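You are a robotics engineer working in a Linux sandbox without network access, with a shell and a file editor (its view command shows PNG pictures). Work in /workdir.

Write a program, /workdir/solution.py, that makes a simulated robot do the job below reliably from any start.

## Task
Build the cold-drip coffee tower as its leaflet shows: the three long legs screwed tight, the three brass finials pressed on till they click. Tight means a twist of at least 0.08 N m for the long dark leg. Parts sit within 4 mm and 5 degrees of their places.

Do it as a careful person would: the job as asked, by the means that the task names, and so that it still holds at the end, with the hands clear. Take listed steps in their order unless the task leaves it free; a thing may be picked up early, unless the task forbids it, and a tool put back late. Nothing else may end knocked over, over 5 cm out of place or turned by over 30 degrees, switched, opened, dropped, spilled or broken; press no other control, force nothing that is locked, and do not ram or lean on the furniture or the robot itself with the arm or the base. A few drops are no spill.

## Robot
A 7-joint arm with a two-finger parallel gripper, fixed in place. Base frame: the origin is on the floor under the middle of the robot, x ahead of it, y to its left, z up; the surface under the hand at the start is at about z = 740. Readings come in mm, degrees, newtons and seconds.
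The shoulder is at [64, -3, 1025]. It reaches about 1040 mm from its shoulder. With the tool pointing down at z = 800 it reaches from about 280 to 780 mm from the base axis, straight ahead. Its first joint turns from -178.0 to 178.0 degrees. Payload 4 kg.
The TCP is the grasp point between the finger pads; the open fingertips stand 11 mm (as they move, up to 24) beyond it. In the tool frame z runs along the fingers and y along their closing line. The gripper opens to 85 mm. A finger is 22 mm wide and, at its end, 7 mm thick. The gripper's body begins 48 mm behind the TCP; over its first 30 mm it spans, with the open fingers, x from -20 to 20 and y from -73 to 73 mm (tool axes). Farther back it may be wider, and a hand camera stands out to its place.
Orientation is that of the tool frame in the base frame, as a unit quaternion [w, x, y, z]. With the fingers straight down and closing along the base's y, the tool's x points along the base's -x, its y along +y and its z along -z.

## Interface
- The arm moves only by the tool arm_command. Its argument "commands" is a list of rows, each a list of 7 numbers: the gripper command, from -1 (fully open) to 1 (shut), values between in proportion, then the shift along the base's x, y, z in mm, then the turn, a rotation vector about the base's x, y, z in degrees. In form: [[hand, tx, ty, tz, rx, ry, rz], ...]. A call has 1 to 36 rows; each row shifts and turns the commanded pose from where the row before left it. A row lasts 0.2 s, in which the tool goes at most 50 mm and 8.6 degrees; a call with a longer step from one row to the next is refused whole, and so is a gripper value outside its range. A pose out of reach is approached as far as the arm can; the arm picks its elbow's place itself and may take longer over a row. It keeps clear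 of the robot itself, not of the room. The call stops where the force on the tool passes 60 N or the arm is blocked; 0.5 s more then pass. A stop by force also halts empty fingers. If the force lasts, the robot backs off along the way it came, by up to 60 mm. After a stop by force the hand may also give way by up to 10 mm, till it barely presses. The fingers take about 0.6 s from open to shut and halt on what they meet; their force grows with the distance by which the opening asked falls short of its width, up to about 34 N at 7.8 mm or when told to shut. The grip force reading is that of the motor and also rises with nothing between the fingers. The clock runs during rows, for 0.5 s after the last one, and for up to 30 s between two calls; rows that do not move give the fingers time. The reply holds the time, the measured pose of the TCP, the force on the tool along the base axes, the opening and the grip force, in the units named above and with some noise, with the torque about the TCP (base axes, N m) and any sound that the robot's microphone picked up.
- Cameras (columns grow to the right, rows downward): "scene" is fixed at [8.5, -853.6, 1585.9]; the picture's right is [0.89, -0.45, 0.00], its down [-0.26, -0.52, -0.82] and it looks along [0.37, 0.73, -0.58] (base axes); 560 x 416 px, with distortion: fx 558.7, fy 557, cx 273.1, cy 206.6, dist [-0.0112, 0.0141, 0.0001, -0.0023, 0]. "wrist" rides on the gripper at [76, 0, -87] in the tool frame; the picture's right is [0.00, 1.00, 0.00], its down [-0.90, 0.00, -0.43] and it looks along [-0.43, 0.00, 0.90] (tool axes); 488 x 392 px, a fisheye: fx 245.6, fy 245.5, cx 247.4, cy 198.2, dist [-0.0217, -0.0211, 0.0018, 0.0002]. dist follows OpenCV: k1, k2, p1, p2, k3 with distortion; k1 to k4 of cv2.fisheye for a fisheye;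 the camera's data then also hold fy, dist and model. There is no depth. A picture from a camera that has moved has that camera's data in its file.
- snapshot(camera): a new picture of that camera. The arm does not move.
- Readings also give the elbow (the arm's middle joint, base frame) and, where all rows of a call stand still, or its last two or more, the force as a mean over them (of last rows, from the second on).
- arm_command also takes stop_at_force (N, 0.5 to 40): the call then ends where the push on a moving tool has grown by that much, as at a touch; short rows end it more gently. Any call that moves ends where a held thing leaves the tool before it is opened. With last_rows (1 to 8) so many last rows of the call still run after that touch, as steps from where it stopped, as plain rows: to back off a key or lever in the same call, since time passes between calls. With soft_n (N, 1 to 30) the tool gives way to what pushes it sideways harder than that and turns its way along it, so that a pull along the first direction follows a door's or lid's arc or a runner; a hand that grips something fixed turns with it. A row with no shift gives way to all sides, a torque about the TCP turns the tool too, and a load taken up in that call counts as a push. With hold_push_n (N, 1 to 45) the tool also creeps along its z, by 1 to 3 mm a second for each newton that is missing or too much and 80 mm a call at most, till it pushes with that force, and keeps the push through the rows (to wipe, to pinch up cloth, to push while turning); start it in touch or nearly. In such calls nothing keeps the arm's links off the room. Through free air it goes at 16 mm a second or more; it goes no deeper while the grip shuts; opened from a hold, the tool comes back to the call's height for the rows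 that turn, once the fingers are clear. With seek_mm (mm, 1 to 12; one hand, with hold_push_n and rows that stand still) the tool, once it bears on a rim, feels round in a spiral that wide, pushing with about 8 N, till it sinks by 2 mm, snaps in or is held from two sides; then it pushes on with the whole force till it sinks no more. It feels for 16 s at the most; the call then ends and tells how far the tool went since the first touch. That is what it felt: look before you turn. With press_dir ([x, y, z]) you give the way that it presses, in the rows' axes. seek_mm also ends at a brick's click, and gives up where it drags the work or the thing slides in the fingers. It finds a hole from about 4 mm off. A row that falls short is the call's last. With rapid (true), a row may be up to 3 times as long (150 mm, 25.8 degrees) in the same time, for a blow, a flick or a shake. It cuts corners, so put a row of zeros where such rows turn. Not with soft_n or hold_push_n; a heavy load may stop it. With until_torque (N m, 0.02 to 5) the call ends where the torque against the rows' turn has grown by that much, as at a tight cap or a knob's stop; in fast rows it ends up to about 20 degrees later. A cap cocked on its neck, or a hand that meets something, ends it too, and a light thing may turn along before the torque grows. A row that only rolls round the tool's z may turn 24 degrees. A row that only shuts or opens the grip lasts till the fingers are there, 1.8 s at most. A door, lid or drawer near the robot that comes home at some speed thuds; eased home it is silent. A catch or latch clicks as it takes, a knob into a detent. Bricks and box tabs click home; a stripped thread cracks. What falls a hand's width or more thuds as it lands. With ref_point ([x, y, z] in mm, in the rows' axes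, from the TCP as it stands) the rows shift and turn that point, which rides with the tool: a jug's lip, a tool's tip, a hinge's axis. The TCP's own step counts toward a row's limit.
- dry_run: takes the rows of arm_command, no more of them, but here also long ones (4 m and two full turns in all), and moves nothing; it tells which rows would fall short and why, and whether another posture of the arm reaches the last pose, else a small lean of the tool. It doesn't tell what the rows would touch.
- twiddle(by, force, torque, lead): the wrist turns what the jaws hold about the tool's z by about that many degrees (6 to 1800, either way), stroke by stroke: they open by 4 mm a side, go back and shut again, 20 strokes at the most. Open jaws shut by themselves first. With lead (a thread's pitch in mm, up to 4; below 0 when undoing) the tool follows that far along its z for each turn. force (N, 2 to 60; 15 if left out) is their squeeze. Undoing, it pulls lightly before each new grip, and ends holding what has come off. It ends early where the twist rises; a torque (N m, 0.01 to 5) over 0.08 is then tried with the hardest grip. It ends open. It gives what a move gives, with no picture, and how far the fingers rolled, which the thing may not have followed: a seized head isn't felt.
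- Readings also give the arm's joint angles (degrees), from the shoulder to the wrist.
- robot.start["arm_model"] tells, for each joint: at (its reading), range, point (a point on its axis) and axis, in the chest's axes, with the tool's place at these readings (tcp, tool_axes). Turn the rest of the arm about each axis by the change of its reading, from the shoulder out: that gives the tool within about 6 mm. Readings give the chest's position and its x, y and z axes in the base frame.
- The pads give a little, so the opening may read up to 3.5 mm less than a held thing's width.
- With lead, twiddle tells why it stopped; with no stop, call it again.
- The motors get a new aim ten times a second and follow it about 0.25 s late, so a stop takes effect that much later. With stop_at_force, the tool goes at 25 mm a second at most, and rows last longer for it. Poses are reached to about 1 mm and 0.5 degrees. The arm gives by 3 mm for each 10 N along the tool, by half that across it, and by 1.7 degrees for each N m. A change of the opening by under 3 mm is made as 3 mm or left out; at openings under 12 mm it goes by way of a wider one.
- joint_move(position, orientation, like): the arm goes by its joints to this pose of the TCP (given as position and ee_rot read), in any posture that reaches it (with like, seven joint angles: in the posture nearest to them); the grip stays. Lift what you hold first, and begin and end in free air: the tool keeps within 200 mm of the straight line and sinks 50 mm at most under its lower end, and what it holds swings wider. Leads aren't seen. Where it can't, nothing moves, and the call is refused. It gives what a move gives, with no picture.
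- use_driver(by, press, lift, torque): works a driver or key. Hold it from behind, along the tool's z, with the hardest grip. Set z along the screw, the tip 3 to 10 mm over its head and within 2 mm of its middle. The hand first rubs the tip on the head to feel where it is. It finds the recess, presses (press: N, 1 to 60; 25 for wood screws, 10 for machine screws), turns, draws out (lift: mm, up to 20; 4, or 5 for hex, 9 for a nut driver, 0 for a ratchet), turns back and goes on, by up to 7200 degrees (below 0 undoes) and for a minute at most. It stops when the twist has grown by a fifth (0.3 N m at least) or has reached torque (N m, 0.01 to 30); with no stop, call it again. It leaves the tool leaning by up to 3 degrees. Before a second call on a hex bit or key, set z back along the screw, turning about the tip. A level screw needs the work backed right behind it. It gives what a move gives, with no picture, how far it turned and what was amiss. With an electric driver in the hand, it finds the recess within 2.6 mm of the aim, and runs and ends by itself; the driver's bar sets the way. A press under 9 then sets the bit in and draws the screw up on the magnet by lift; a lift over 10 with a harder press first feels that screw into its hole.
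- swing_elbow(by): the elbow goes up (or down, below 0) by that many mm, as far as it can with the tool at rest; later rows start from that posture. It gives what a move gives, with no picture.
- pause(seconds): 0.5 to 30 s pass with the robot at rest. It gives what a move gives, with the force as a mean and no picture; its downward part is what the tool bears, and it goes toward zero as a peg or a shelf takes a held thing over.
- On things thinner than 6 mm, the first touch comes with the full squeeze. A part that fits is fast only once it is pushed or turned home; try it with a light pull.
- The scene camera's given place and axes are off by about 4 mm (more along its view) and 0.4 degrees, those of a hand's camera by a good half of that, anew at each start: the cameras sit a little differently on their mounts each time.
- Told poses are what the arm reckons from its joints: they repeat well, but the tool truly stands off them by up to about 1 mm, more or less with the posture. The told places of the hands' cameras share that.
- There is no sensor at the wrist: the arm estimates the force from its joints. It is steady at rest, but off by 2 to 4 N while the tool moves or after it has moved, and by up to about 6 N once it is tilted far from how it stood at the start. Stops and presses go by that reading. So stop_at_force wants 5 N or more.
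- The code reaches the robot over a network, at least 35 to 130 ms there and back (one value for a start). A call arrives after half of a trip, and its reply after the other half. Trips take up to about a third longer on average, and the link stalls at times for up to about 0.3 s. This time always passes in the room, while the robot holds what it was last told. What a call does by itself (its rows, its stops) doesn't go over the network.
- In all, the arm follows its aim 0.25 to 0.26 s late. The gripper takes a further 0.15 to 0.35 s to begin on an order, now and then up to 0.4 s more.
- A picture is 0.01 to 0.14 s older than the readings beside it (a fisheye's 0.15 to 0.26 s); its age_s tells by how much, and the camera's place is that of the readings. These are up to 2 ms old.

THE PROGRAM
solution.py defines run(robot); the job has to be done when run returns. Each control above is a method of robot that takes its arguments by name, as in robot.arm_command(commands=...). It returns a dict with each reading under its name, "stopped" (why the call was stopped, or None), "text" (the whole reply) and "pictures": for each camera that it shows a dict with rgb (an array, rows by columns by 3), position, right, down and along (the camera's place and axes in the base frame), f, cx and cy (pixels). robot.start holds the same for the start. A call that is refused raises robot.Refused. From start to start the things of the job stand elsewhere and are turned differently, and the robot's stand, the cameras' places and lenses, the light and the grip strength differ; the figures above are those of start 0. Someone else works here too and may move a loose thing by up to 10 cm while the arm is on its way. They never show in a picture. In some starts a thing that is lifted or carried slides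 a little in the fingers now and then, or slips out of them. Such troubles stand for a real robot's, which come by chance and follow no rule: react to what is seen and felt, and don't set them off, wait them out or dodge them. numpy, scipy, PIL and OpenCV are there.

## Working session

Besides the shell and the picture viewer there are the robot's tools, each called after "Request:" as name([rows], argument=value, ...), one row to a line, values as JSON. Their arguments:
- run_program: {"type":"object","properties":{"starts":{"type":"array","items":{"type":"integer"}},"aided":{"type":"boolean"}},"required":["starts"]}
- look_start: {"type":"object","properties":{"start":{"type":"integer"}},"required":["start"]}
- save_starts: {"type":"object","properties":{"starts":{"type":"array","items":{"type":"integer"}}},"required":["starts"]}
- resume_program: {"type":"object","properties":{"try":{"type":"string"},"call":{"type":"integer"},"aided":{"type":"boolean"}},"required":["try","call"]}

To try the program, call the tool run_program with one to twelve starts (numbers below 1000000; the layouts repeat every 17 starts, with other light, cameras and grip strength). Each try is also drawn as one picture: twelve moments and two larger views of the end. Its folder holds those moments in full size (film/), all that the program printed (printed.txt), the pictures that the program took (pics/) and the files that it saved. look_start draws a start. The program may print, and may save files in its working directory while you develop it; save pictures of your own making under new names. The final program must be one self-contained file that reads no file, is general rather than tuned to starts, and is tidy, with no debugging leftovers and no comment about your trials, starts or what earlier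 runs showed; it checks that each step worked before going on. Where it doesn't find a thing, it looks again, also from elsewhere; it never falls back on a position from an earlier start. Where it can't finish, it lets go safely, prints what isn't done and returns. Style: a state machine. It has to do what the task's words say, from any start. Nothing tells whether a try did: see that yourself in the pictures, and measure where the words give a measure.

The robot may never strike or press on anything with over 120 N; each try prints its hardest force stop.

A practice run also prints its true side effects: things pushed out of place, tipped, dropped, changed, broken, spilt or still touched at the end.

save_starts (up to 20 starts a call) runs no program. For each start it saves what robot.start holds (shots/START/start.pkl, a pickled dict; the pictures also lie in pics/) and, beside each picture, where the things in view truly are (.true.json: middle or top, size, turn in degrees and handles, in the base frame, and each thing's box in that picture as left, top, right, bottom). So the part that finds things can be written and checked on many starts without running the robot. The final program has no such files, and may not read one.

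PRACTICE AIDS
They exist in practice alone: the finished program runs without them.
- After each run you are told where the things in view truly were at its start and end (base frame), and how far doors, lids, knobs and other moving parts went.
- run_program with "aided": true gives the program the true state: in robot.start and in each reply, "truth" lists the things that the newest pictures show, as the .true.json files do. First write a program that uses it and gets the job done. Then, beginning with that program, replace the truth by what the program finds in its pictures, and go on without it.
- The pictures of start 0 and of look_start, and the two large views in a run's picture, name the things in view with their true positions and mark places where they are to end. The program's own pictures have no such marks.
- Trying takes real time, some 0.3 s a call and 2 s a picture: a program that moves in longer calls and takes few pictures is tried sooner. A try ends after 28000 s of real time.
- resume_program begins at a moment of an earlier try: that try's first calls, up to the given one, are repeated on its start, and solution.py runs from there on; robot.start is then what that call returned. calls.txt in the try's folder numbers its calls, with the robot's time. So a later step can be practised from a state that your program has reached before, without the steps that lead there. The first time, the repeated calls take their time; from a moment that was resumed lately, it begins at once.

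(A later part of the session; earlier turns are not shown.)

```bash
cd /workdir; cat src/c_sight.py
```

```text
# ---------------------------------------------------------------- seeing

def ramp(x, nothing, full):
    return np.clip((x - nothing) / (full - nothing), 0, 1)


def ridge(x):
    return cv2.morphologyEx(x, cv2.MORPH_TOPHAT, cv2.getStructuringElement(cv2.MORPH_ELLIPSE, (13, 13)))


# How much a pixel has of each colour, from log(red / green), log(blue / green) and log(brightness),
# all taken against the green of the table.
COLOURS = {
    "table": lambda r, b, v: ramp(np.hypot(r, b), 0.08, 0.045),
    "red": lambda r, b, v: ramp(r, 0.52, 0.7),
    "blue": lambda r, b, v: ramp(b, 0.2, 0.34) * ramp(r, 0.12, 0.0),
    "green": lambda r, b, v: ramp(-r - b, 0.06, 0.17) * ramp(b, 0.0, -0.03),
    "white": lambda r, b, v: ramp(r, 0.06, 0.11) * ramp(r, 0.29, 0.23) * ramp(b, -0.07, -0.02) * ramp(v, -0.08, 0.1),
    "brass": lambda r, b, v: ramp(b, -0.03, -0.1) * ramp(r, 0.04, 0.1) * ramp(r, 0.42, 0.33),
    "shiny brass": lambda r, b, v: ramp(b, -0.03, -0.1) * ramp(r, 0.42, 0.33),
    "wood": lambda r, b, v: ramp(b, -0.07, -0.13) * ramp(r, 0.16, 0.23) * ramp(r, 0.42, 0.35) * ramp(v, -0.9, -0.6),
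    "walnut": lambda r, b, v: ramp(r, 0.29, 0.36) * ramp(r, 0.8, 0.68) * ramp(v, 0.05, -0.15),
    "grey": lambda r, b, v: ramp(r, 0.05, 0.1) * ramp(r, 0.33, 0.27) * ramp(b, -0.08, -0.01) * ramp(v, 0.25, 0.05),
    "steel": lambda r, b, v: ramp(r, 0.08, 0.12) * ramp(r, 0.33, 0.27) * ramp(b, -0.07, -0.02),
    "dark": lambda r, b, v: ramp(v, -0.05, -0.3) * ramp(r, 0.12, 0.22),
    "black": lambda r, b, v: ramp(v, -0.55, -0.8) * ramp(r, 0.38, 0.3),
    "glass": lambda r, b, v: ramp(b, 0.04, 0.065) * ramp(r, 0.135, 0.09),
    "wire": lambda r, b, v: ramp(np.maximum(ridge(v), ridge(-v)), 0.08, 0.2),
    "red line": lambda r, b, v: ramp(ridge(r), 0.04, 0.13) * ramp(b, -0.09, -0.03),
    "blue line": lambda r, b, v: ramp(ridge(b - r / 2), 0.05, 0.14) * ramp(b, 0.0, 0.06),
}


def sample(image, pixels, interpolation=cv2.INTER_LINEAR):
    pixels = np.asarray(pixels, np.float32)
    return cv2.remap(image, pixels[..., 0], pixels[..., 1], interpolation)


def opponents(rgb):
    return np.stack([rgb[..., 0] - rgb[..., 1], rgb[..., 2] - rgb[..., 1], rgb.mean(-1)], -1)


class View:
    """One picture of the wrist camera."""

    def __init__(self, picture, table_colour):
        self.picture = picture
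        left, _, right = np.linalg.svd(np.array([picture["right"], picture["down"], picture["along"]], float).T)
        self.told = Pose(picture["position"], left @ right)
        self.camera = self.told
        rgb = picture["rgb"].astype(np.float32)
        soft = cv2.GaussianBlur(rgb, (0, 0), 0.7)
        red, green, blue = soft.transpose(2, 0, 1)
        table = (green > 1.06 * red) & (green > blue) & (green > 50)
        self.table_colour = np.median(soft[table], 0) if table.sum() > 4000 else table_colour
        self.hue = opponents(np.log((soft + 4) / (self.table_colour + 4))).astype(np.float16)
        rows, columns = np.indices(green.shape)
        self.open = np.zeros(green.shape, np.float32)
        self.open[3:-3, 3:-3] = (np.hypot(columns - picture["cx"], rows - picture["cy"]) < 0.96 * picture["f"])[3:-3, 3:-3]
        self.colours = {}

    def mount(self, error):
        """Allows for the camera sitting off its told place by a shift and a turn."""
        self.camera = self.told @ Pose(error[:3], turn(error[3:]))

    def project(self, points, camera=None):
        x, y, z = np.moveaxis((camera or self.camera).inverse()(points), -1, 0)
        radius = np.hypot(x, y) + 1e-9
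        angle = np.minimum(np.arctan2(radius, z), 1.5)
        k, square = self.picture["dist"], angle * angle
        scale = angle * (1 + square * (k[0] + square * (k[1] + square * (k[2] + square * k[3])))) / radius
        return np.stack([self.picture["f"] * x * scale + self.picture["cx"],
                         self.picture["fy"] * y * scale + self.picture["cy"]], -1)

    def hide(self, pose, solids):
        """Marks what these solids cover as unseen."""
        for solid in solids:
            points = pose(solid.skin(6.0))
            points = points[self.camera.inverse()(points)[:, 2] > 25]
            if len(points) > 2:
                hull = cv2.convexHull(np.round(self.project(points)).astype(np.int32))
                cv2.fillConvexPoly(self.open, hull, 0)
                cv2.polylines(self.open, [hull], True, 0, 5)

    def without(self, things):
        """The view with what these things cover marked as unseen."""
        view = copy(self)
        view.open = self.open.copy()
        for thing in things:
            view.hide(thing.pose, thing.kind.solids)
        return view

    def colour(self, name, pixels):
        """How much of that colour there is at the pixels, from 0 to 1."""
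        if name.startswith("not "):
            return 1 - self.colour(name[4:], pixels)
        if name not in self.colours:
            self.colours[name] = np.uint8(255 * COLOURS[name](*self.hue.astype(np.float32).transpose(2, 0, 1)))
        return sample(self.colours[name], pixels) / np.float32(255)

    def shows(self, points):
        return sample(self.open, self.project([points]))[0] > 0.99


class Chart:
    """The colours that several views show on level planes over a square patch of the table."""

    def __init__(self, views, centre, reach, cell=2.0):
        self.views, self.cell, self.layers = views, cell, {}
        count = 4 * int(np.ceil(reach / cell / 2))
        self.xy = self.grid(count) + np.asarray(centre)[:2]

    def grid(self, count):
        steps = (np.arange(count) - (count - 1) / 2) * self.cell
        return np.stack(np.meshgrid(steps, steps, indexing="ij"), -1)

    def layer(self, colour, z):
        """The mean of a colour over the views, and where any view shows that plane."""
        if (colour, z) not in self.layers:
            coarse = cv2.resize(self.xy, None, fx=0.25, fy=0.25)
            points = np.dstack([coarse, np.full(coarse.shape[:2], z)])
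            total = weights = 0
            for view in self.views:
                nearness = (400 / np.linalg.norm(points - view.camera.p, axis=-1)) ** 4
                lookup = cv2.resize(np.dstack([view.project(points), nearness]).astype(np.float32), None, fx=4, fy=4)
                weight = sample(view.open, lookup[..., :2]) * lookup[..., 2]
                total = total + weight * view.colour(colour, lookup[..., :2])
                weights = weights + weight
            seen = (weights > 0.03).astype(np.float32)
            self.layers[colour, z] = np.array([seen * total / (weights + 1e-6), seen])
        return self.layers[colour, z]

    def likeness(self, kind, z, yaw):
        """For each cell, how well a thing of that kind standing there would explain the colours; 1 is very well."""
        likeness = 1.0
        for colour, height, region, share in kind.clues:
            kernel = region(self.grid(2 * int((kind.reach + 36) / self.cell) + 1) @ turn(UP * yaw)[:2, :2])
            margin = min(np.argmax(edge) for edge in (kernel.any(0), kernel.any(1), kernel.any(0)[::-1], kernel.any(1)[::-1]))
            kernel = kernel[margin:len(kernel) - margin, margin:len(kernel) - margin].astype(np.float32)
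            likeness = likeness * agreement(*(cv2.filter2D(plane, -1, kernel / kernel.sum(), borderType=cv2.BORDER_CONSTANT)
                                              for plane in self.layer(colour, z + height)), share)
        return likeness

    def paint_likeness(self, kind, pose):
        """The same for a part in any pose, shifted from the origin to each cell."""
        likeness = 1.0
        for colour, points, share in Thing(kind, pose).paint:
            cells = np.round(pose(points) / self.cell).astype(int)
            total = sum(np.roll(self.layer(colour, k * self.cell), (-i, -j), (1, 2)) for i, j, k in cells)
            likeness = likeness * agreement(*total / len(cells), share)
        return likeness

    def peaks(self, poses, scores, count, apart, allowed):
        """The likeliest places, as (likeness, pose), from a map of scores for each pose."""
        best, which = np.zeros(self.xy.shape[:2]), np.zeros(self.xy.shape[:2], int)
        for k, score in enumerate(scores):
            which[score > best] = k
            best = np.maximum(best, score)
        best, found = best * allowed, []
        for _ in range(count):
            cell = np.unravel_index(best.argmax(), best.shape)
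            found.append((float(best[cell]), poses[which[cell]].moved((*self.xy[cell], 0))))
            best = best * (np.linalg.norm(self.xy - self.xy[cell], axis=-1) > apart)
        return found

    def find(self, kind, count=1, z=None, yaws=None, allowed=True):
        z = kind.rests_at if z is None else z
        yaws = np.arange(0.0, max(kind.turns, 1), 6.0) if yaws is None else yaws
        return self.peaks([standing(0, 0, z, yaw) for yaw in yaws], (self.likeness(kind, z, yaw) for yaw in yaws),
                          count, kind.reach + 8, allowed)

    def find_fallen(self, kind, poses, count=1, allowed=True, earlier=None):
        """The same for parts in any of the poses; what looked like one in the `earlier` chart does not count."""
        def news(pose):
            old = cv2.dilate(earlier.paint_likeness(kind, pose), np.ones((3, 3))) if earlier else 0
            return self.paint_likeness(kind, pose) - old
        return self.peaks(poses, map(news, poses), count, 30, allowed)


def agreement(amount, seen, share):
    """About 1 where the amount of a colour reaches the share that it should have of what is seen."""
    met = np.maximum(amount, 0) / np.maximum(seen, 0.5) / share
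    return np.minimum(met, 0.8 + 0.2 * met)


def blocked(points, eye, things):
    """Which of the points are hidden from the eye by the things."""
    steps = np.r_[2:60:2.5, 60:240:5]
    rays = points[:, None] + unit(eye - points)[:, None] * steps[:, None]
    low, high = rays.min((0, 1)) - 120, rays.max((0, 1)) + 120
    hidden = np.zeros(len(points), bool)
    for thing in things:
        if (thing.pose.p > low).all() and (thing.pose.p < high).all():
            local = thing.pose.inverse()(rays)
            for solid in thing.kind.solids:
                hidden |= solid.hides(local).any(1)
    return hidden


def find_edges(view, pixels, normals, colour, search):
    """How far along each normal the edge of that colour lies, in pixels, and whether there is one."""
    steps = np.arange(-search - 5, search + 5.1, 0.5)
    line = pixels[:, None] + steps[:, None] * normals[:, None]
    along = normals[:, None, ::-1] * (1, -1)
    level = np.mean([sample(view.picture["rgb"], line + k * along, cv2.INTER_CUBIC) for k in (-1, 0, 1)], 0) / view.table_colour
    contrast = opponents(np.log(level + 0.05) if colour == "shiny brass" else level) * (1, 1, 0.35)
    member = np.mean([view.colour(colour, line + k * along) for k in (-1, 0, 1)], 0)
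    if colour.endswith("line"):
        tint = contrast[..., 0] if colour == "red line" else contrast[..., 1] - contrast[..., 0] / 2
        strength = np.maximum(gaussian_filter1d(tint, 3) - gaussian_filter1d(tint, 8), 0)
        belief = member
    else:
        strength = np.linalg.norm(gaussian_filter1d(contrast, 1.6, axis=1, order=1), axis=2)
        belief = np.maximum(np.roll(member, 4, 1) - np.roll(member, -4, 1), 0)
    peak = (strength >= np.roll(strength, 1, 1)) & (strength > np.roll(strength, -1, 1)) & (np.abs(steps) <= search)
    best = (peak * (belief + 0.15) * np.sqrt(strength) * (1 - 0.3 * (steps / (search + 5)) ** 2)).argmax(1)
    best, row = np.clip(best, 1, len(steps) - 2), np.arange(len(pixels))
    before, at, after = (strength[row, best + k] for k in (-1, 0, 1))
    offsets = steps[best] + 0.25 * (before - after) / np.minimum(before - 2 * at + after, -1e-9)
    found = peak[row, best] & (at > np.where(belief[row, best] > 0.25, 0.004, 0.015))
    return np.where(found, offsets, 0.0), found


@dataclass
class Match:
    """What fitting outlines to pictures gave: the things' shift, the camera's, and the points looked for and met."""
    change: Pose
    mount: np.ndarray
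    shown: int
    met: int
    closeness: float

    def reaches(self, share=0.5):
        return self.met >= max(10, share * self.shown)


def match(views, things, others, pivot, spread, searches=(8, 5, 3, 2), mount_spread=(0,) * 6):
    """Shifts and turns a group of things about `pivot` till their outlines lie on the edges in the views.

    `spread` tells how far the group may be off, along and about the pivot's axes.
    """
    spread = np.r_[spread, mount_spread, 0.3]
    free, x = np.flatnonzero(spread), np.zeros(13)

    def change(state):
        return pivot @ Pose(state[:3], turn(state[3:6])) @ pivot.inverse()

    def pixels_of(view, points, state):
        return view.project(change(state)(points), view.camera @ Pose(state[6:9], turn(state[9:12])))

    for search in searches:
        slopes, offsets, shown = [np.zeros((0, len(free)))], [[]], 0
        for view in views:
            eye = change(x).inverse()(view.camera.p)
            for thing in things:
                for outline in thing.outlines:
                    points, along, out = outline.edge(thing.pose.inverse()(eye))
                    if not len(points):
                        continue
                    points, along, out = thing.pose(points), along @ thing.pose.R.T, out @ thing.pose.R.T
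                    pixels = pixels_of(view, points, x)
                    normals = unit(pixels_of(view, points + 0.1 * along, x) - pixels)[:, ::-1] * (1, -1)
                    normals *= np.sign(((pixels_of(view, points + 0.1 * out, x) - pixels) * normals).sum(1))[:, None]
                    visible = sample(view.open, pixels[None])[0] > 0.99
                    if visible.any():
                        visible &= ~blocked(points + out, eye, [t for t in (*things, *others) if t is not thing])
                    offset, found = find_edges(view, pixels, normals, outline.colour, search)
                    slope = [((pixels_of(view, points, x + 0.01 * step) - pixels) * normals).sum(1) / 0.01
                             for step in np.eye(13)[free[:-1]]]
                    swells = np.full(len(points), float(not isinstance(outline, Band)))
                    slopes.append(np.array([*slope, swells]).T[visible & found])
                    offsets.append((offset - swells * x[12])[visible & found])
                    shown += int(visible.sum())
        slopes, offsets, step = np.vstack(slopes), np.concatenate(offsets), np.zeros(len(free))
        for scale in np.linspace(search / 2, max(0.5, search / 6), 6):
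            weighted = slopes.T / (1 + ((offsets - slopes @ step) / scale) ** 2)
            step = np.linalg.solve(weighted @ slopes + np.diag(spread[free] ** -2.0),
                                   weighted @ offsets - x[free] / spread[free] ** 2)
        x[free] += step
    misses = np.abs(offsets - slopes @ step)
    return Match(change(x), x[6:12], shown, int((misses < 1.0).sum()), float(np.exp(-misses ** 2 / 0.8).sum()))
```

```bash
cd /workdir; cat src/d_arm.py src/e_scene.py
```

```text
# ---------------------------------------------------------------- moving

SHOULDER = np.array([60.0, 0.0, 1025.0])
UPPER_ARM, FOREARM, WRIST_TO_TCP = 420.8, 314.3, 309.5
CAMERA = np.array([76.0, 0.0, -87.0])
WIDE_OPEN = 85.0
CARRYING, EMPTY_HANDED = 27.0, 135.0


def posture(position, axes):
    """The seven joint angles, with the elbow up, for tool positions and axes (which broadcast)."""
    wrist = position - WRIST_TO_TCP * axes[..., 2] - SHOULDER
    distance, azimuth = np.linalg.norm(wrist, axis=-1), bearing(wrist)
    elbow = np.arccos(np.clip((distance ** 2 - UPPER_ARM ** 2 - FOREARM ** 2) / (2 * UPPER_ARM * FOREARM), -1, 1))
    shoulder = np.arccos(wrist[..., 2] / distance) - np.arctan2(FOREARM * np.sin(elbow), UPPER_ARM + FOREARM * np.cos(elbow))
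    forearm = heading(azimuth) * np.sin(shoulder + elbow)[..., None] + UP * np.cos(shoulder + elbow)[..., None]
    side = heading(azimuth + 90)
    x, z, under = axes[..., 0], axes[..., 2], np.cross(side, forearm)
    twist = np.arctan2(-(z * side).sum(-1), (z * under).sum(-1))
    bend = np.arccos(np.clip((z * forearm).sum(-1), -1, 1))
    hinge = side * np.cos(twist)[..., None] + under * np.sin(twist)[..., None]
    roll = np.arctan2((x * hinge).sum(-1), (x * np.cross(z, hinge)).sum(-1))
    return np.stack([azimuth, *np.degrees([shoulder, 0 * elbow, elbow, twist, bend, roll])], -1)


def slack(position, axes):
    """By how many degrees the tightest joint stays inside its working range; below 0 is out of reach."""
    _, _, _, elbow, twist, bend, roll = np.moveaxis(posture(position, axes), -1, 0)
    return np.min([elbow - 22, 142 - elbow, 112 - bend, bend - 12, 120 - np.abs(twist), 168 - np.abs(roll)], axis=0)


def forearm_skin(positions, axes):
    """Points on the underside of the forearm, for each tool pose."""
    azimuth, shoulder = posture(positions, axes).T[:2]
    pitch = np.radians(shoulder)[:, None]
    elbow = SHOULDER + UPPER_ARM * (heading(azimuth) * np.sin(pitch) + UP * np.cos(pitch))
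    wrist = positions - WRIST_TO_TCP * axes[:, :, 2]
    side = heading(azimuth + 90)
    under = unit(np.cross(side, wrist - elbow))
    return np.stack([wrist + share * (elbow - wrist) + 58 * (side * x + under * y)
                     for share in np.linspace(0, 0.8, 12) for x, y, _ in heading(np.arange(0, 181, 30))], 1)


def gaps(points, things):
    """For each solid of the things: how far points (..., N, 3) lie beside it and above it."""
    middle = points.mean(-2)[..., :2]
    for thing in things:
        for pose, solid in thing.obstacles():
            if solid.beside(pose.inverse()(np.insert(middle, 2, pose.p[2], axis=-1))).min() < 190:
                local = pose.inverse()(points)
                yield solid.beside(local), local[..., 2] - solid.high


def crowding(points, things):
    """A cost for how near the points come to things; 100 or more where they would touch."""
    cost = np.zeros(points.shape[:-2])
    for beside, above in gaps(points, things):
        gap = np.maximum(beside, above).min(-1)
        cost += 6 * np.maximum(1 - gap / 18, 0) ** 2 + 100 * (gap < 2.4)
    return cost


def pose_costs(poses, body, things, rise=0.0):
    """How unfit each tool pose is, for reach (also when raised by `rise`) and for room; 100 or more is impossible."""
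    places, axes = np.array([pose.p for pose in poses]), np.array([pose.R for pose in poses])
    room = np.minimum(slack(places, axes), slack(places + rise * UP, axes))
    cost = 100.0 * (room < 1) + 3 * np.maximum(1 - room / 22, 0) ** 2 + (posture(places, axes)[:, 6] / 100) ** 2
    usable = cost < 100
    if usable.any():
        places, axes = places[usable], axes[usable]
        points = places[:, None] + body @ axes.transpose(0, 2, 1)
        cost[usable] += (crowding(points, things) + crowding(forearm_skin(places, axes), things)
                         + 100 * (points[..., 2].min(1) < TABLE + 0.5))
    return cost


def split_axes(pose):
    """A tool pose as distance and azimuth from the shoulder, roll, and the swing of the fingers off the vertical."""
    azimuth = bearing(pose.p - SHOULDER)
    axes = turn(-UP * azimuth) @ pose.R
    swing = unit(np.cross(-UP, axes[:, 2])) * np.degrees(np.arccos(np.clip(-axes[2, 2], -1, 1)))
    return np.r_[np.linalg.norm((pose.p - SHOULDER)[:2]), azimuth, bearing((turn(-swing) @ axes)[:, 0]), swing]


def route(start, goal, body, things, floor):
    """Poses that take `body` (points in the tool's frame) over the things to `goal`, `floor` or more over the table.

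    None if there are none.
    """
    if slack(goal.p, goal.R) < -10:
        return None
    first, last = split_axes(start), split_axes(goal)
    count = int(max(np.linalg.norm(goal.p - start.p) / 14, np.linalg.norm((last - first)[2:]) / 5, 3)) + 1
    index = np.arange(count)
    for inward in (0, 70, 140, 210):
        course = first + np.outer(index / index[-1], last - first)
        course[:, 0] -= inward * np.sin(np.pi * index / index[-1]).clip(0) ** 0.6
        places = SHOULDER * (1, 1, 0) + heading(course[:, 1]) * course[:, :1]
        axes = np.array([turn(UP * c[1]) @ turn(c[3:]) @ pointing_down(c[2]) for c in course])
        points = places[:, None] + body @ axes.transpose(0, 2, 1)
        lowest = points[..., 2].min(1)
        needed = TABLE + 15 - lowest
        for beside, above in gaps(points, things):
            needed = np.maximum(needed, np.where(beside < 12, 14 - above, 0).max(1))
        wished = np.maximum(needed, TABLE + floor - lowest)
        wished = (wished - 20 * np.maximum(np.abs(index[:, None] - index) - 2, 0)).max(1)
        wished = np.max([wished, start.p[2] - 20 * index, goal.p[2] - 20 * index[::-1]], 0)
        levels = wished[:, None] - np.arange(0, 300, 5)
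        possible = (slack(places[:, None] + levels[..., None] * UP, axes[:, None]) > 0) & (levels >= needed[:, None])
        if possible[1:].any(1).all():
            heights = np.where(possible.any(1), levels[index, possible.argmax(1)], start.p[2])
            return [Pose(place + z * UP, R) for place, z, R in zip(places, heights, axes)] + [goal]
    return None


class Arm:
    """The robot's controls, with the latest reading and what it has heard."""

    def __init__(self, robot):
        self.robot, self.reading = robot, robot.start
        self.asked = WIDE_OPEN
        self.heard, self.knocks = "", 0

    @property
    def pose(self):
        w, x, y, z = self.reading["ee_rot"]
        return Pose(self.reading["position"], Rotation.from_quat([x, y, z, w]).as_matrix())

    @property
    def opening(self):
        return self.reading["opening"]

    @property
    def force(self):
        return np.array(self.reading["wrist_force"])

    def note(self, reading):
        self.reading = reading
        self.heard += str(reading.get("heard") or "")

    def send(self, steps, **options):
        """Runs steps of shift and turn with the grip as it is; tells why they were stopped, if they were."""
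        hand = float(np.clip(1 - 2 * self.asked / WIDE_OPEN, -1, 1))
        rows = [[hand, *map(float, step)] for step in steps]
        for first in range(0, len(rows), 36):
            self.note(self.robot.arm_command(commands=rows[first:first + 36], **options))
            if self.reading["stopped"]:
                break
        return self.reading["stopped"]

    def rest(self, rows=2, **options):
        return self.send(np.zeros((rows, 6)), **options)

    def grip(self, opening):
        self.asked = min(opening, WIDE_OPEN)
        self.rest(1)

    def steps_to(self, poses, pace):
        """Steps through the poses, with a halt at each sharp corner."""
        steps, here, direction = [], self.pose, np.zeros(3)
        for pose in poses:
            step = np.r_[pose.p - here.p, turn_vector(pose.R @ here.R.T)]
            if steps and unit(step[:3]) @ direction < 0.7:
                steps.append(np.zeros(6))
            count = int(max(np.linalg.norm(step[:3]) / pace, np.linalg.norm(step[3:]) / 8)) + 1
            steps += [step / count] * count
            here, direction = pose, unit(step[:3])
        return steps

    def follow(self, poses, pace=30.0):
        """Moves through free air."""
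        if self.send(self.steps_to(poses, pace) + [np.zeros(6)]):
            self.knocks += "force" in self.reading["stopped"]
            raise Trouble(f"the arm was stopped on its way: {self.reading['stopped']}")
        if np.linalg.norm(self.pose.p - poses[-1].p) > 12:
            raise Trouble("the arm fell short of its aim")

    def rise(self, height, pace=15.0):
        """Goes straight up, by that much or as far as the arm reaches."""
        here, heights = self.pose, np.linspace(0, height, 12)
        within = slack(here.p + np.outer(heights, UP), here.R) > -3
        self.follow([here.moved(heights[within].max(initial=0) * UP)], pace)

    def settle(self, target, point=(0, 0, 0)):
        """Corrects till that point of the tool's frame is where it would be with the tool at `target`."""
        for _ in range(8):
            error, twist = target(point) - self.pose(point), turn_vector(target.R @ self.pose.R.T)
            askew = np.linalg.norm(twist) > 0.6
            if np.linalg.norm(error * (1, 1, 0.4)) < 0.35 and not askew:
                return
            step = np.r_[target.p - self.pose.p, twist] if askew else np.r_[error, 0, 0, 0]
            count = int(max(np.linalg.norm(step[:3]) / 15, np.linalg.norm(step[3:]) / 5)) + 1
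            self.send([step * (1.0 if count > 1 else 0.7) / count] * count + [np.zeros(6)])

    def feel(self, shift, force=7.0, pace=1.0):
        """Moves by `shift` or till something is touched; tells whether it was."""
        count = int(np.linalg.norm(shift) / pace) + 1
        return bool(self.send([np.r_[np.asarray(shift) / count, 0, 0, 0]] * count, stop_at_force=force))

    def press(self, force):
        self.rest(8, hold_push_n=force, press_dir=[0, 0, -1])

    def ease_off(self):
        """Takes back what the arm still presses down with."""
        self.send([(0, 0, 0.3 * max(self.force[2] - 2, 0), 0, 0, 0)])

    def twiddle(self, angle, torque):
        """Turns what stands between the fingers down its thread; tells how far, and whether the twist rose."""
        self.note(self.robot.twiddle(by=angle, force=20, torque=torque, lead=1.0))
        self.asked = self.opening
        return self.reading["fingers rolled"], "twist" in str(self.reading["stopped"])

    def raise_elbow(self):
        if abs(self.reading["joint angles"][2]) > 20:
            self.note(self.robot.swing_elbow(by=300))

    def unfold(self, pose):
        """Goes by the joints to the pose, in the posture that the rest of the job uses."""
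        x, y, z, w = Rotation.from_matrix(pose.R).as_quat().tolist()
        self.note(self.robot.joint_move(position=pose.p.tolist(), orientation=[w, x, y, z],
                                        like=posture(pose.p, pose.R).tolist()))


# ---------------------------------------------------------------- the tower, and what is where

@dataclass
class Step:
    """A part, its place in the base's frame, how deep it goes into its seat, and the step whose part seats it."""
    kind: Kind
    place: tuple
    entry: float
    host: int = None


STEPS = [
    *(Step(LEG, (*stud, 23), 12) for stud in STUDS),
    Step(BEAKER, (0, 0, 23), 8),
    Step(RED_LID, (0, 0, 92), 6, 3),
    Step(PLATE, (0, 0, 138), 26),
    Step(CYLINDER, (0, 0, 126), 20, 5),
    Step(FILTER, (0, 0, 130), 54, 6),
    *(Step(POST, (*stud, 146), 18, k) for k, stud in enumerate(STUDS)),
    Step(PLATE, (0, 0, 231), 19),
    *(Step(FINIAL, (*stud, 239.5), 11, 8 + k) for k, stud in enumerate(STUDS)),
    Step(TANK, (0, 0, 223), 16, 11),
    Step(BLUE_LID, (0, 0, 297), 6, 15),
    Step(VALVE, (0, 0, 224.5), 88, 16),
]


def overlap(part, things):
    """The share of a part's skin that would lie well inside the table or inside the things."""
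    skin = part.skin
    inside = skin[:, 2] < TABLE - 3
    for thing in things:
        for solid in thing.kind.solids:
            inside |= solid.hides(thing.pose.inverse()(skin), 3)
    return inside.mean()


class Scene:
    """The base, the parts built onto it, those still loose, and the other things on the table."""

    def __init__(self):
        self.base, self.built, self.loose, self.others = None, [], [], []
        self.table, self.bare, self.ghosts, self.barred = None, None, [], []
        self.first_views, self.first_table, self.counted = [], None, []
        self.upset = {}  # the kinds of which a part has got away, each with where it was last known to be

    @property
    def tower(self):
        return [self.base, *self.built] if self.base else []

    @property
    def step(self):
        return STEPS[len(self.built)]

    @property
    def host(self):
        return None if self.step.host is None else self.built[self.step.host]

    def things(self, but=()):
        return [thing for thing in self.tower + self.loose + self.others if thing not in but]

    def seat(self):
        """Where the next part belongs."""
        pose = self.base.pose @ Pose(self.step.place)
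        if not self.host:
            return pose
        return pose.moved((self.host.pose.p - pose.p) * (1, 1, 0) * (0.5 if self.host.kind is PLATE else 1))

    def in_seat(self, part):
        return part.kind is self.step.kind and np.linalg.norm(part.pose.p - self.seat().p) < 10

    def lacks(self, kind):
        """How many parts of that kind are neither built in nor known."""
        return sum(step.kind is kind for step in STEPS) - sum(thing.kind is kind for thing in self.things())

    def twins(self, part):
        return [thing for thing in self.things(but=[part]) if thing.kind is part.kind]

    def wants(self, part):
        """Whether a part of that kind is lacking, and this one is not known already."""
        return self.lacks(part.kind) > 0 and part.apart_from(self.twins(part))

    def fit(self, views, group, spread, searches=(9, 5, 3, 2), pivot=None, others=None):
        """Fits the outlines of a group of things, with a wide search and with a narrow one, and keeps the better."""
        last, others = group[-1], others or self.things(but=group)
        if last.kind in SEATED and self.in_seat(last):
            group = [replace(last, shown_by=SEATED[last.kind])]
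        spread = np.multiply(spread, (1, 1, 1, 1, 1, len(group) > 1 or last.kind.turns > 0 or 45 < last.pose.tilt < 135))
        return max((match(views, group, others, pivot or standing(*last.middle), spread, way)
                    for way in (searches, (3, 2, 2))), key=lambda result: result.met)

    def refine(self, views, thing, spread=(8, 8, 0, 0, 0, 4), searches=(9, 5, 3, 2), share=0.5):
        """Moves a thing to where the views show it; tells whether they show that share of its outline."""
        result = self.fit(views, [thing], spread, searches)
        if result.reaches(share):
            thing.pose = result.change @ thing.pose
        return result.reaches(share)

    def follow_tower(self, views, searches=(9, 5, 3, 2)):
        """Moves the tower to where the views show its upper parts; tells whether they do."""
        level = max(thing.pose.p[2] for thing in self.tower) - 100
        upper = [thing for thing in self.tower if thing.pose.p[2] + thing.kind.height > level]
        result = self.fit(views, upper, (8, 8, 0, 0, 0, 4), searches)
        if result.reaches():
            for thing in self.tower:
                thing.pose = result.change @ thing.pose
        return result.reaches()

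    def find_tower(self, views):
        """Searches the views for the tower, by its top plate or else by its base."""
        top = [thing for thing in self.tower if thing.kind in (BASE, PLATE)][-1]
        likeness, pose = Chart(views, top.pose.p, 260, 3.0).find(top.kind, z=top.pose.p[2])[0]
        if likeness < 0.3:
            return False
        change = pose @ top.pose.inverse()
        for thing in self.tower:
            thing.pose = change @ thing.pose
        return self.follow_tower(views, (14, 9, 5, 3, 2))

    def room(self, xy, but=()):
        """How far places on the table lie from all known things."""
        return np.min([thing.beside(xy) for thing in self.things(but)], axis=0)

    def was_clear(self, xy, kind):
        """Which places were bare table at the start, or white worktop, on which only a white part would not show."""
        green, seen = self.first_table.layer("table", TABLE)
        white = self.first_table.layer("white", TABLE)[0] * (kind is not FILTER)
        cells = (xy - self.first_table.xy[0, 0]) / self.first_table.cell
        return sample(cv2.blur(seen - green - white, (7, 7)), cells[..., ::-1]) < 0.25

    def vacant(self, xy, kind, holders):
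        """Which places within reach a part of that kind may have got to, and have not been searched in vain."""
        vacant = (self.room(xy, but=holders) > 4) & (np.linalg.norm(xy - SHOULDER[:2], axis=-1) < 950)
        if kind in self.counted:
            vacant &= self.was_clear(xy, kind) | np.any([holder.beside(xy) < 16 for holder in holders], axis=0)
        for ghost in self.ghosts:
            vacant &= (ghost.kind is not kind) | (np.linalg.norm(xy - ghost.mark[:2], axis=-1) > 16)
        return vacant

    def nearest_views(self, views, thing, within=np.inf):
        distances = {view: np.linalg.norm(view.camera.p - thing.middle) for view in views if view.shows([thing.middle])[0]}
        return [view for view in sorted(distances, key=distances.get)[:3] if distances[view] < within]

    def find_others(self, views):
        """Charts the table, and finds the rack, the stand and the leaflet on it."""
        self.table = Chart(views, self.base.pose.p, 600, 4.0)
        facing = self.base.pose.yaw + np.arange(-30, 31, 3)
        for kind, yaws in ((RACK, None), (STAND, None), (LEAFLET, facing)):
            likeness, pose = self.table.find(kind, yaws=yaws)[0]
            if likeness > 0.4:
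                self.others = [thing for thing in self.others if thing.kind is not kind] + [Thing(kind, pose)]
                self.refine(self.nearest_views(views, self.others[-1]), self.others[-1], share=0.38)

    def note_rest(self):
        """Notes the frame on which the two plates lie side by side."""
        ends = [thing.pose((*PLATE_SLAB.centre, 0)) for thing in self.loose if thing.kind is PLATE]
        if len(ends) == 2 and abs(np.linalg.norm(ends[1] - ends[0]) - 170) < 15:
            self.others.append(Thing(REST, standing(*np.mean(ends, 0)[:2], TABLE, bearing(ends[1] - ends[0]))))

    def note_start(self, views):
        """Notes how the table looks without the parts, and of which kinds all have been found."""
        self.first_views = [view.without(self.loose) for view in views]
        self.first_table = Chart(self.first_views, self.base.pose.p, 600, 4.0)
        self.counted = [kind for kind in PAINT if not self.lacks(kind)]

    def lose(self, part):
        self.loose = [thing for thing in self.loose if thing is not part]
        self.upset[part.kind] = part.middle

    def rule_out(self, part):
        """Notes that a closer look has not shown the part where it was thought to be."""
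        self.lose(part)
        self.ghosts.append(part)

    def take_stock(self, views):
        """Forgets the loose things that the views show to be gone, and searches them for those that are lacking."""
        for thing in self.loose:
            result = self.fit(self.nearest_views(views, thing, 560), [thing], (4, 4, 0, 0, 0, 2))
            if result.shown >= 25 and not result.reaches(0.38):
                self.lose(thing)
        for kind in self.upset:
            for _ in range(self.lacks(kind)):
                self.find_fallen(views, kind)
        self.find_missing(views)

    def find_missing(self, views):
        """Searches the views for the parts that are neither built in nor known."""
        views = [view.without(thing for thing in self.built if thing.kind in (PLATE, LEG, POST)) for view in views]
        fine, coarse = (Chart(views, self.base.pose.p, 560, cell) for cell in (2.0, 4.0))
        for kind in (PLATE, LEG, POST, VALVE, RED_LID, BLUE_LID, CYLINDER, FILTER, BEAKER, TANK, FINIAL):
            wanted = self.lacks(kind)
            if wanted <= 0:
                continue
            chart = coarse if kind is PLATE else fine
            holders = [thing for thing in self.others if thing.kind is HOLDERS.get(kind)]
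            for likeness, pose in chart.find(kind, wanted + 2, allowed=self.vacant(chart.xy, kind, holders)):
                thing = Thing(kind, pose)
                if (likeness > 0.3 and self.refine(self.nearest_views(views, thing), thing, searches=(6, 4, 2), share=0.38)
                        and self.wants(thing)):
                    self.loose.append(thing)

    def boards(self):
        """The flat things that a part can fall onto, each with the height of its top."""
        return {thing: thing.pose.p[2] + BOARDS[thing.kind] for thing in self.things()
                if thing.kind in BOARDS and thing.pose.tilt < 5}

    def identify(self, views, part):
        """Finds which way up a part is that may have fallen; tells how well the views agree with that, up to 1."""
        kind, boards, twins = part.kind, self.boards(), self.twins(part)
        if not views:
            return 0.0
        mark, size = part.mark, max(kind.height, kind.reach)
        chart = Chart([view.without(twin for twin in twins if kind is not PLATE) for view in views], mark, size + 40, 1.5)
        levels = {TABLE} | {top for board, top in boards.items() if board is not part and board.beside(mark) < 0.7 * size}
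        at_rest, crowded = (0, *TILTS[kind]), self.room(mark, but=[part]) < size + 5
        propped = PROPPED if crowded and kind is not PLATE else ()
        nearby = np.linalg.norm(chart.xy - mark[:2], axis=-1) < 25
        guesses = []
        for tilt, level in product((*at_rest, *propped), levels):
            poses = attitudes(kind, tilt, level, 5 if tilt in at_rest else 9)
            for sector in np.array_split(poses, min(len(poses), 8)):
                likeness, pose = chart.find_fallen(kind, sector, allowed=nearby)[0]
                guesses.append((likeness * (1 if tilt in at_rest else 0.85), pose, tilt in at_rest))
        guesses.sort(key=lambda guess: -guess[0])
        results, others = [], self.things(but=[part])
        flat = (1.0, (4, 4, 0, 0, 0, 8), (9, 5, 3, 2))
        free = (0.85, (8, 8, 12, 12, 12, 8), (26, 18, 12, 7, 4, 2)) if kind is PLATE else (0.85, (4, 4, 4, 5, 5, 8), flat[2])
        for likeness, pose, rests in guesses[:32]:
            trial = Thing(kind, pose, kind.outlines + ENDS.get(kind, []))
            if likeness >= 0.6 * guesses[0][0]:
                for weight, spread, searches in [flat] * rests + [free] * int(crowded or kind is PLATE):
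                    result = self.fit(views, [trial], spread, searches, others=others)
                    trial.pose = result.change @ trial.pose
                    fitting = result.closeness / (result.shown + 10) / (1 + 10 * overlap(trial, others))
                    results.append((weight * np.sqrt(likeness) * fitting * trial.apart_from(twins), trial.pose))
        score, part.pose = max(results, key=lambda result: result[0])
        part.straighten()
        return score

    def on_table(self, xy):
        """Which places lie within the table's outline."""
        bare = cv2.erode(np.uint8(self.table.layer("table", TABLE)[0] > 0.7), np.ones((7, 7)))
        return Delaunay(self.table.xy[bare > 0][::7]).find_simplex(xy) >= 0

    def find_fallen(self, views, kind):
        """Searches the views for a part that has got away, among what was not there at the start."""
        boards = self.boards()
        known = [thing for thing in self.built + self.loose if thing not in boards] + [b for b in boards if b.kind is REST]
        masked = [view.without(known) for view in views]
        areas = [(self.base.pose.p, 560, (TABLE, TABLE + 20))]
        areas += [(board.pose.p, 120, (top,)) for board, top in boards.items() if top > TABLE + 40]
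        guesses = []
        for centre, reach, levels in areas:
            chart, earlier = (Chart(some, centre, reach, 3.0) for some in (masked, self.first_views))
            poses = [pose for tilt, level in product((0, *TILTS[kind]), levels) for pose in attitudes(kind, tilt, level, 7.5)]
            holders = self.built + [board for board in boards if board.kind is not kind]
            expected = 1 / (1 + (np.linalg.norm(chart.xy - self.upset[kind][:2], axis=-1) / 350) ** 2)
            guesses += chart.find_fallen(kind, poses, 3, expected * self.vacant(chart.xy, kind, holders), earlier)
        guesses = [guess for guess in sorted(guesses, key=lambda guess: -guess[0])[:3] if guess[0] > 0.1]
        parts = [Thing(kind, pose) for _, pose in guesses]
        scores = [self.identify(self.nearest_views(views, part), part) * np.sqrt(likeness) * self.wants(part)
                  for part, (likeness, _) in zip(parts, guesses)]
        if max(scores, default=0) > 0.2:
            self.loose.append(parts[np.argmax(scores)])

    def note_bare_table(self):
        """Notes where the table is bare, or will be once the small parts are taken off it."""
        covered = [thing.beside(self.table.xy) < 14 for thing in self.loose if thing.kind is not PLATE]
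        self.bare = np.max([self.table.layer("table", TABLE)[0], *covered], axis=0)

    def has_room(self, part, pose):
        """Whether the part would lie on bare table in that pose, clear of all other things."""
        there = Thing(part.kind, pose)
        return self.room(there.skin, but=[part]).min() > 15 and self.bare[there.beside(self.table.xy) < 20].mean() > 0.9

    def free_spots(self, part):
        """Bare places on the table that are well within reach, the best first."""
        xy, reach = self.table.xy, part.kind.reach
        room, distance = self.room(xy, but=[part]) - reach, np.linalg.norm(xy - SHOULDER[:2], axis=-1)
        bare, wider = (cv2.blur(self.bare, (size, size)) for size in (int(reach / 2 + 15), 55))
        cost = (np.linalg.norm(xy - part.middle[:2], axis=-1) / 10 + np.maximum(80 - room, 0) + 60 * (1 - wider)
                + np.abs(distance - distance.clip(350 if part.upright else 540, 600)) + 1000 * ((bare < 0.9) | (room < 20)))
        for _ in range(10):
            if cost.min() < 1000:
                spot = xy[np.unravel_index(cost.argmin(), cost.shape)]
                cost = cost + 1000 * (np.linalg.norm(xy - spot, axis=-1) < 60)
                yield standing(*spot, TABLE)
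```

```bash
cd /workdir; cat src/f_plan.py
```

```text
# ---------------------------------------------------------------- choosing a grip

ALL_ROUND = tuple(range(0, 360, 15))
LEANS = (0, 8, -8, 15, -15, 22, -22, 30, -30, 38, -38, 45, -45, 53, -53, 60)
HEADROOM, SLIDE, ASKEW = 35.0, 18.0, 13.0
TOPPLING = 72.0  # a lid let go at this tilt falls right side up


@dataclass
class Grip:
    """A way to hold a thing at some tilt: its point between the pads, and how far under that the fingertips go."""
    middle: tuple
    depth: float
    width: float
    play: float = 18.0
    yaws: tuple = ALL_ROUND
    cost: float = 0.0
    tilt: float = 0.0
    aside: float = 0.0
    roll: float = 0.0

    def tool(self, yaw, lean):
        """The tool's pose in the thing's frame, with the pads' lowest corner at that depth and their width centred."""
        axes, a, side = pointing_down(yaw, lean), np.radians(abs(lean)) + 1e-9, 1 if lean >= 0 else -1
        behind = self.depth * np.tan(a)
        ahead = min(self.depth / np.tan(a), 22 / np.cos(a) - behind)
        corner = -self.depth * UP + heading(yaw) * (self.aside - side * (ahead - behind) / 2)
        level = tipped(-self.tilt).moved(self.middle) @ Pose((0, 0, 0), turn([self.roll, 0, 0]))
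        return level @ Pose(corner - axes @ (-11 * side, 0, fingertips(self.width)), axes)


def along(heights, depth, width, play=18.0, cost=0.0):
    """Grips at these heights on a part's axis, the favourite first."""
    return [Grip((0, 0, z), depth, width, play, cost=cost + 0.7 * k) for k, z in enumerate(heights)]


GRIPS = {
    LEG: along([98], 19, 18, 20), POST: along([68], 19, 18, 20), BEAKER: along([64], 12, 57.5), TANK: along([69], 12, 60),
    CYLINDER: along([45], 15, 46), RED_LID: along([12], 4.5, 57.5), BLUE_LID: along([12], 4.5, 60),
    FILTER: along([63], 6, 13, 20), VALVE: along([98], 7, 18, 20),
    FINIAL: along([9], 6.4, 19, 16) + [Grip((0, 0, 9), 5.8, 19, 12, cost=9, aside=aside) for aside in (-6, 0, 6)],
    PLATE: [Grip((0, y, 4), depth, 52, 14, (yaw,), cost) for y in (-48.2, 48.2) for yaw in (0, 180)
            for depth, cost in ((8, 0.0), (3, 4.0))] + [Grip((-35.6, 0, 5), 4.3, 28, 12, (yaw,), 3.0) for yaw in (90, 270)],
}
LYING_GRIPS = {
    LEG: along([80, 55, 100, 25], 7.5, 18, 14), POST: along([55, 70, 35, 18], 7.5, 18, 14), BEAKER: along([48, 30], 12, 57.5),
    TANK: along([52, 34], 12, 60), CYLINDER: along([46], 10, 46), FINIAL: along([12], 7.5, 18.5, 14),
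    FILTER: along([63], 5, 13, 14) + along([36, 22], 8, 3, 20, cost=9),
    VALVE: along([96], 7.5, 18, 14) + along([70, 50], 4.5, 5, 18, cost=9) + along([32, 18], 7, 5, 18, cost=9),
}
INVERTED_GRIPS = {
    BEAKER: along([20], 12, 57.5), TANK: along([26], 12, 60), CYLINDER: along([9], 8, 46), FINIAL: along([7], 7, 18.5, 14),
    RED_LID: along([10.5], 3.5, 57.5), BLUE_LID: along([10.5], 3.5, 60), VALVE: [Grip((0, 0, 65), 6, 5, aside=-8)],
}


def grips_for(part):
    tilt = part.pose.tilt
    if part.upright:
        return GRIPS[part.kind]
    table, yaws = (LYING_GRIPS, (0,)) if tilt < 135 else (INVERTED_GRIPS, ALL_ROUND)
    sides = (0, 180, 90, 270) if part.kind is FINIAL and tilt < 135 else (0, 180)
    grips = [replace(grip, tilt=tilt, yaws=np.add(yaws, side)) for grip in table.get(part.kind, ()) for side in sides]
    shallow = [replace(grip, depth=grip.depth - 2.3, cost=grip.cost + 3)
               for grip in grips if grip.width > 10 and part.pose(grip.middle)[2] > TABLE + 15]
    rolled = [replace(grip, roll=roll, depth=grip.depth - 4.5, play=grip.play - 4, cost=grip.cost + 6)
              for grip in grips for roll in (12, -12) if tilt < 135 and grip.width > 15]
    return grips + shallow + rolled


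@dataclass
class Plan:
    """The grip, the tool's pose in the part's frame, and the part's pose in the frame of the place that it goes to."""
    grip: Grip
    tool: Pose
    rest: Pose
    way_out: np.ndarray = None


def barred(scene, tool):
    """A cost for a way down on which the fingers have met something before."""
    return 100.0 * any(np.linalg.norm(tool.p - other.p) < 30 and np.linalg.norm(turn_vector(tool.R @ other.R.T)) < 25
                       for other in scene.barred)


def clutter(scene, part, grip, tool):
    """A cost for a way down where the table beside a plate was not seen to be bare."""
    if part.kind is not PLATE:
        return 0.0
    outward = unit(part.pose.R @ np.multiply(grip.middle, (1, 1, 0)))
    spot = tool((0, 0, fingertips(grip.width))) + outward * (grip.width / 2 + grip.play / 2 + 6)
    near = np.linalg.norm(scene.table.xy - spot[:2], axis=-1) < 8
    return 6.0 * (scene.table.layer("table", TABLE + 4)[0][near].sum() < 0.25 * near.sum())


def hover(part, grip):
    """The way from the grip up to where the fingers are over the part."""
    return (part.skin[:, 2].max() - part.pose(grip.middle)[2] + grip.depth + 15) * UP


def laden(part, hold, opening):
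    """Points on the hand and on the part in it, also where the part would be after sliding in the fingers."""
    skin = skin_of(part.kind.solids)
    return np.vstack([skin_of(hand_solids(opening)), hold(skin), hold(skin - SLIDE * UP)])


def pick_costs(part, grip, lean, things):
    tools = [grip.tool(yaw, lean) for yaw in grip.yaws]
    points = tools[0].inverse()(skin_of(part.kind.solids, 4.0))
    if not part.upright and any(solid.hides(points).any() for solid in hand_solids(grip.width + 3)):
        return np.full(len(tools), 100.0)
    return pose_costs([part.pose @ tool for tool in tools], skin_of(hand_solids(grip.width + grip.play)), things,
                      hover(part, grip)[2] + 5)


def can_be_gripped(part, things, leans=LEANS, limit=100):
    return any(pick_costs(part, grip, lean, things).min() < limit for lean in leans for grip in grips_for(part))


def boxed_in(scene, part):
    """Whether the tower, as it will stand when the part's turn comes, keeps the hand off the part."""
    before = STEPS[:max(k for k, step in enumerate(STEPS) if step.kind is part.kind)]
    tower = [scene.base] + [Thing(step.kind, scene.base.pose @ Pose(step.place)) for step in before]
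    return not can_be_gripped(part, tower + scene.others, LEANS[:9], 9)


def way_out(scene, part, plan):
    """The level shift that takes a part out from under the tower's plates, before it can be lifted; None if there is none."""
    skin, things = part.skin, scene.things(but=[part])
    roofs = [thing for thing in scene.built if thing.kind is PLATE and thing.pose.p[2] > skin[:, 2].min() + 40]
    if scene.in_seat(part) or all(roof.beside(skin).min() > 2 for roof in roofs):
        return np.zeros(3)
    ways, hand = list(heading(np.array(ALL_ROUND))), skin_of(hand_solids(plan.grip.width))
    for length in range(10, 180, 10):
        poses = [part.pose.moved(length * way + 8 * UP) for way in ways]
        costs = pose_costs([pose @ plan.tool for pose in poses], hand, things) if ways else []
        ways = [way for way, pose, cost in zip(ways, poses, costs)
                if cost < 100 and overlap(Thing(part.kind, pose), things) <= overlap(part, things)]
        for way in ways:
            if all(roof.beside(skin + length * way).min() > 14 for roof in roofs):
                return length * way
    return None


def make_plan(scene, part, place, rests, entry=0.0):
    """The best way to take a part to a place, in one of the poses `rests`; None if there is none."""
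    everything = scene.things(but=[part])
    things = [thing for thing in everything if not (entry and thing is scene.host and thing.kind in (BEAKER, TANK))]
    nearby = [thing for thing in things if np.linalg.norm((thing.middle - part.middle)[:2]) < 180]
    options = []
    for lean, grip in product(LEANS, grips_for(part)):
        if options and min(option[0] for option in options) < abs(lean) / 8 + grip.cost:
            continue
        tools = [grip.tool(yaw, lean) for yaw in grip.yaws]
        ends = [rest @ tools[0] for rest in rests]
        slant = max(abs(lean), 180 - ends[0].tilt)
        if slant > 63:
            continue
        picks = pick_costs(part, grip, lean, things if np.linalg.norm(part.pose.p - place.p) < 10 else everything)
        if picks.min() >= 100:
            continue
        places = pose_costs([place @ end for end in ends], skin_of(hand_solids(grip.width + 10)), things,
                            HEADROOM + max(entry, part.kind.height - grip.middle[2]))
        for tool, pick in zip(tools, picks):
            cost = pick + places.min() + grip.cost + slant / 8
            cost += clutter(scene, part, grip, part.pose @ tool) + barred(scene, part.pose @ tool)
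            if cost < 100:
                cost += 3 * blocked(part.middle[None], (part.pose @ tool)(CAMERA) + hover(part, grip), nearby)[0]
                options.append((cost, Plan(grip, tool, ends[places.argmin()] @ tool.inverse())))
    for _, plan in sorted(options, key=lambda option: option[0])[:12]:
        above = (place @ plan.rest @ plan.tool).moved((entry + HEADROOM) * UP)
        plan.way_out, body = way_out(scene, part, plan), laden(part, plan.tool.inverse(), plan.grip.width)
        if plan.way_out is not None and route(part.pose.moved(plan.way_out) @ plan.tool, above, body, everything, CARRYING):
            return plan
    return None


def plan_to_seat(scene, part):
    """A part that is picked up lying is held askew, and so let go a little over its seat."""
    rests = [standing(0, 0, 0, spin) for spin in ((0,) if part.kind.turns else ALL_ROUND)]
    return make_plan(scene, part, scene.seat().moved(0 if part.upright else ASKEW * UP), rests, scene.step.entry)


def can_be_stood_up(part, things):
    """Whether the hand can come at a lying part from its top end, with the camera uppermost."""
    return pick_costs(part, replace(grips_for(part)[0], yaws=(180,)), 45, things).min() < 4


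def plan_to_table(scene, part):
    """A free spot and a plan that put the part down upright, or else so that it can be turned up next."""
    kind, things = part.kind, scene.things(but=[part])
    if not can_be_gripped(part, things):
        return None, None
    lying = TILTS[kind][0] if kind in LYING_GRIPS else TOPPLING
    tilts = [0] if part.upright else [0, lying] if part.pose.tilt < 135 else [lying, 180]
    for tilt, spot in product([tilt for tilt in tilts if tilt or kind is not VALVE], scene.free_spots(part)):
        rests = [kind.resting(tilt, yaw) for yaw in ALL_ROUND]
        if tilt in TILTS[kind]:
            rests = [rest for rest in rests if scene.has_room(part, spot @ rest) and can_be_stood_up(Thing(kind, spot @ rest), things)]
        elif boxed_in(scene, Thing(kind, spot)):
            continue
        plan = make_plan(scene, part, spot.moved((8 if 0 < tilt < 180 else 4) * UP), rests) if rests else None
        if plan:
            return spot, plan
    return None, None


def push_starts(scene, part, way):
    """Poses from which the shut fingers can push the part that way, the best first."""
    skin, hand = part.skin, skin_of(hand_solids(0))
    in_line = skin[np.abs((skin - part.middle) @ heading(way + 90)) < 11]
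    behind = part.middle + (((in_line - part.middle) @ heading(way)).min() - 17) * heading(way)
    heights = np.arange(in_line[:, 2].min() + 2, in_line[:, 2].max() - 4, 7)[:4]
    starts, costs = [], []
    for (level, z), yaw, lean in product(enumerate(heights), range(0, 360, 30), (0, 15, 30, 45, 60)):
        tool = Pose((*behind[:2], 0), pointing_down(yaw, lean)) @ Pose((0, 0, -fingertips(0)))
        starts.append(tool.moved((z - tool(hand)[:, 2].min()) * UP))
        costs.append(level + lean / 8 + barred(scene, starts[-1]))
    costs = costs + pose_costs(starts, hand, scene.things(), 40) if starts else []
    return [starts[k] for k in np.argsort(costs)[:16] if costs[k] < 60]


def is_freed(scene, part, there):
    """Whether the part could be taken up after a push to `there`."""
    after = copy(scene)
    after.loose = [there if thing is part else thing for thing in scene.loose]
    return plan_to_table(after, there)[1] is not None


def plan_push(scene, part):
    """Where the shut fingers start, and the stroke that pushes the part to where it can be gripped, or else lies freest."""
    things, hand = scene.things(but=[part]), skin_of(hand_solids(0))
    starts = {way: push_starts(scene, part, way) for way in ALL_ROUND}
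    best, most_room, trials = None, scene.room(part.skin, but=[part]).mean() + 6, 0
    for length, way in product(range(10, 170, 10), ALL_ROUND):
        if not starts[way]:
            continue
        there, shift = Thing(part.kind, part.pose.moved(length * heading(way))), (length + 8) * heading(way)
        costs = pose_costs([start.moved(shift) for start in starts[way]], hand, things)
        free = (overlap(Thing(part.kind, there.pose.moved(UP)), things) <= overlap(part, things) + 0.01
                and scene.on_table(there.skin[:, :2] + 25 * heading(way)[:2]).all())
        starts[way] = [start for start, cost in zip(starts[way], costs) if free and cost < 60]
        if starts[way] and length >= 30 and trials < 8 and can_be_gripped(there, things, (0, 22, -22, 45, -45), 6):
            trials += 1
            if is_freed(scene, part, there):
                return starts[way][0], shift
        room = scene.room(there.skin, but=[part]).mean()
        if starts[way] and room > most_room:
            best, most_room = (starts[way][0], shift), room
    return best
```

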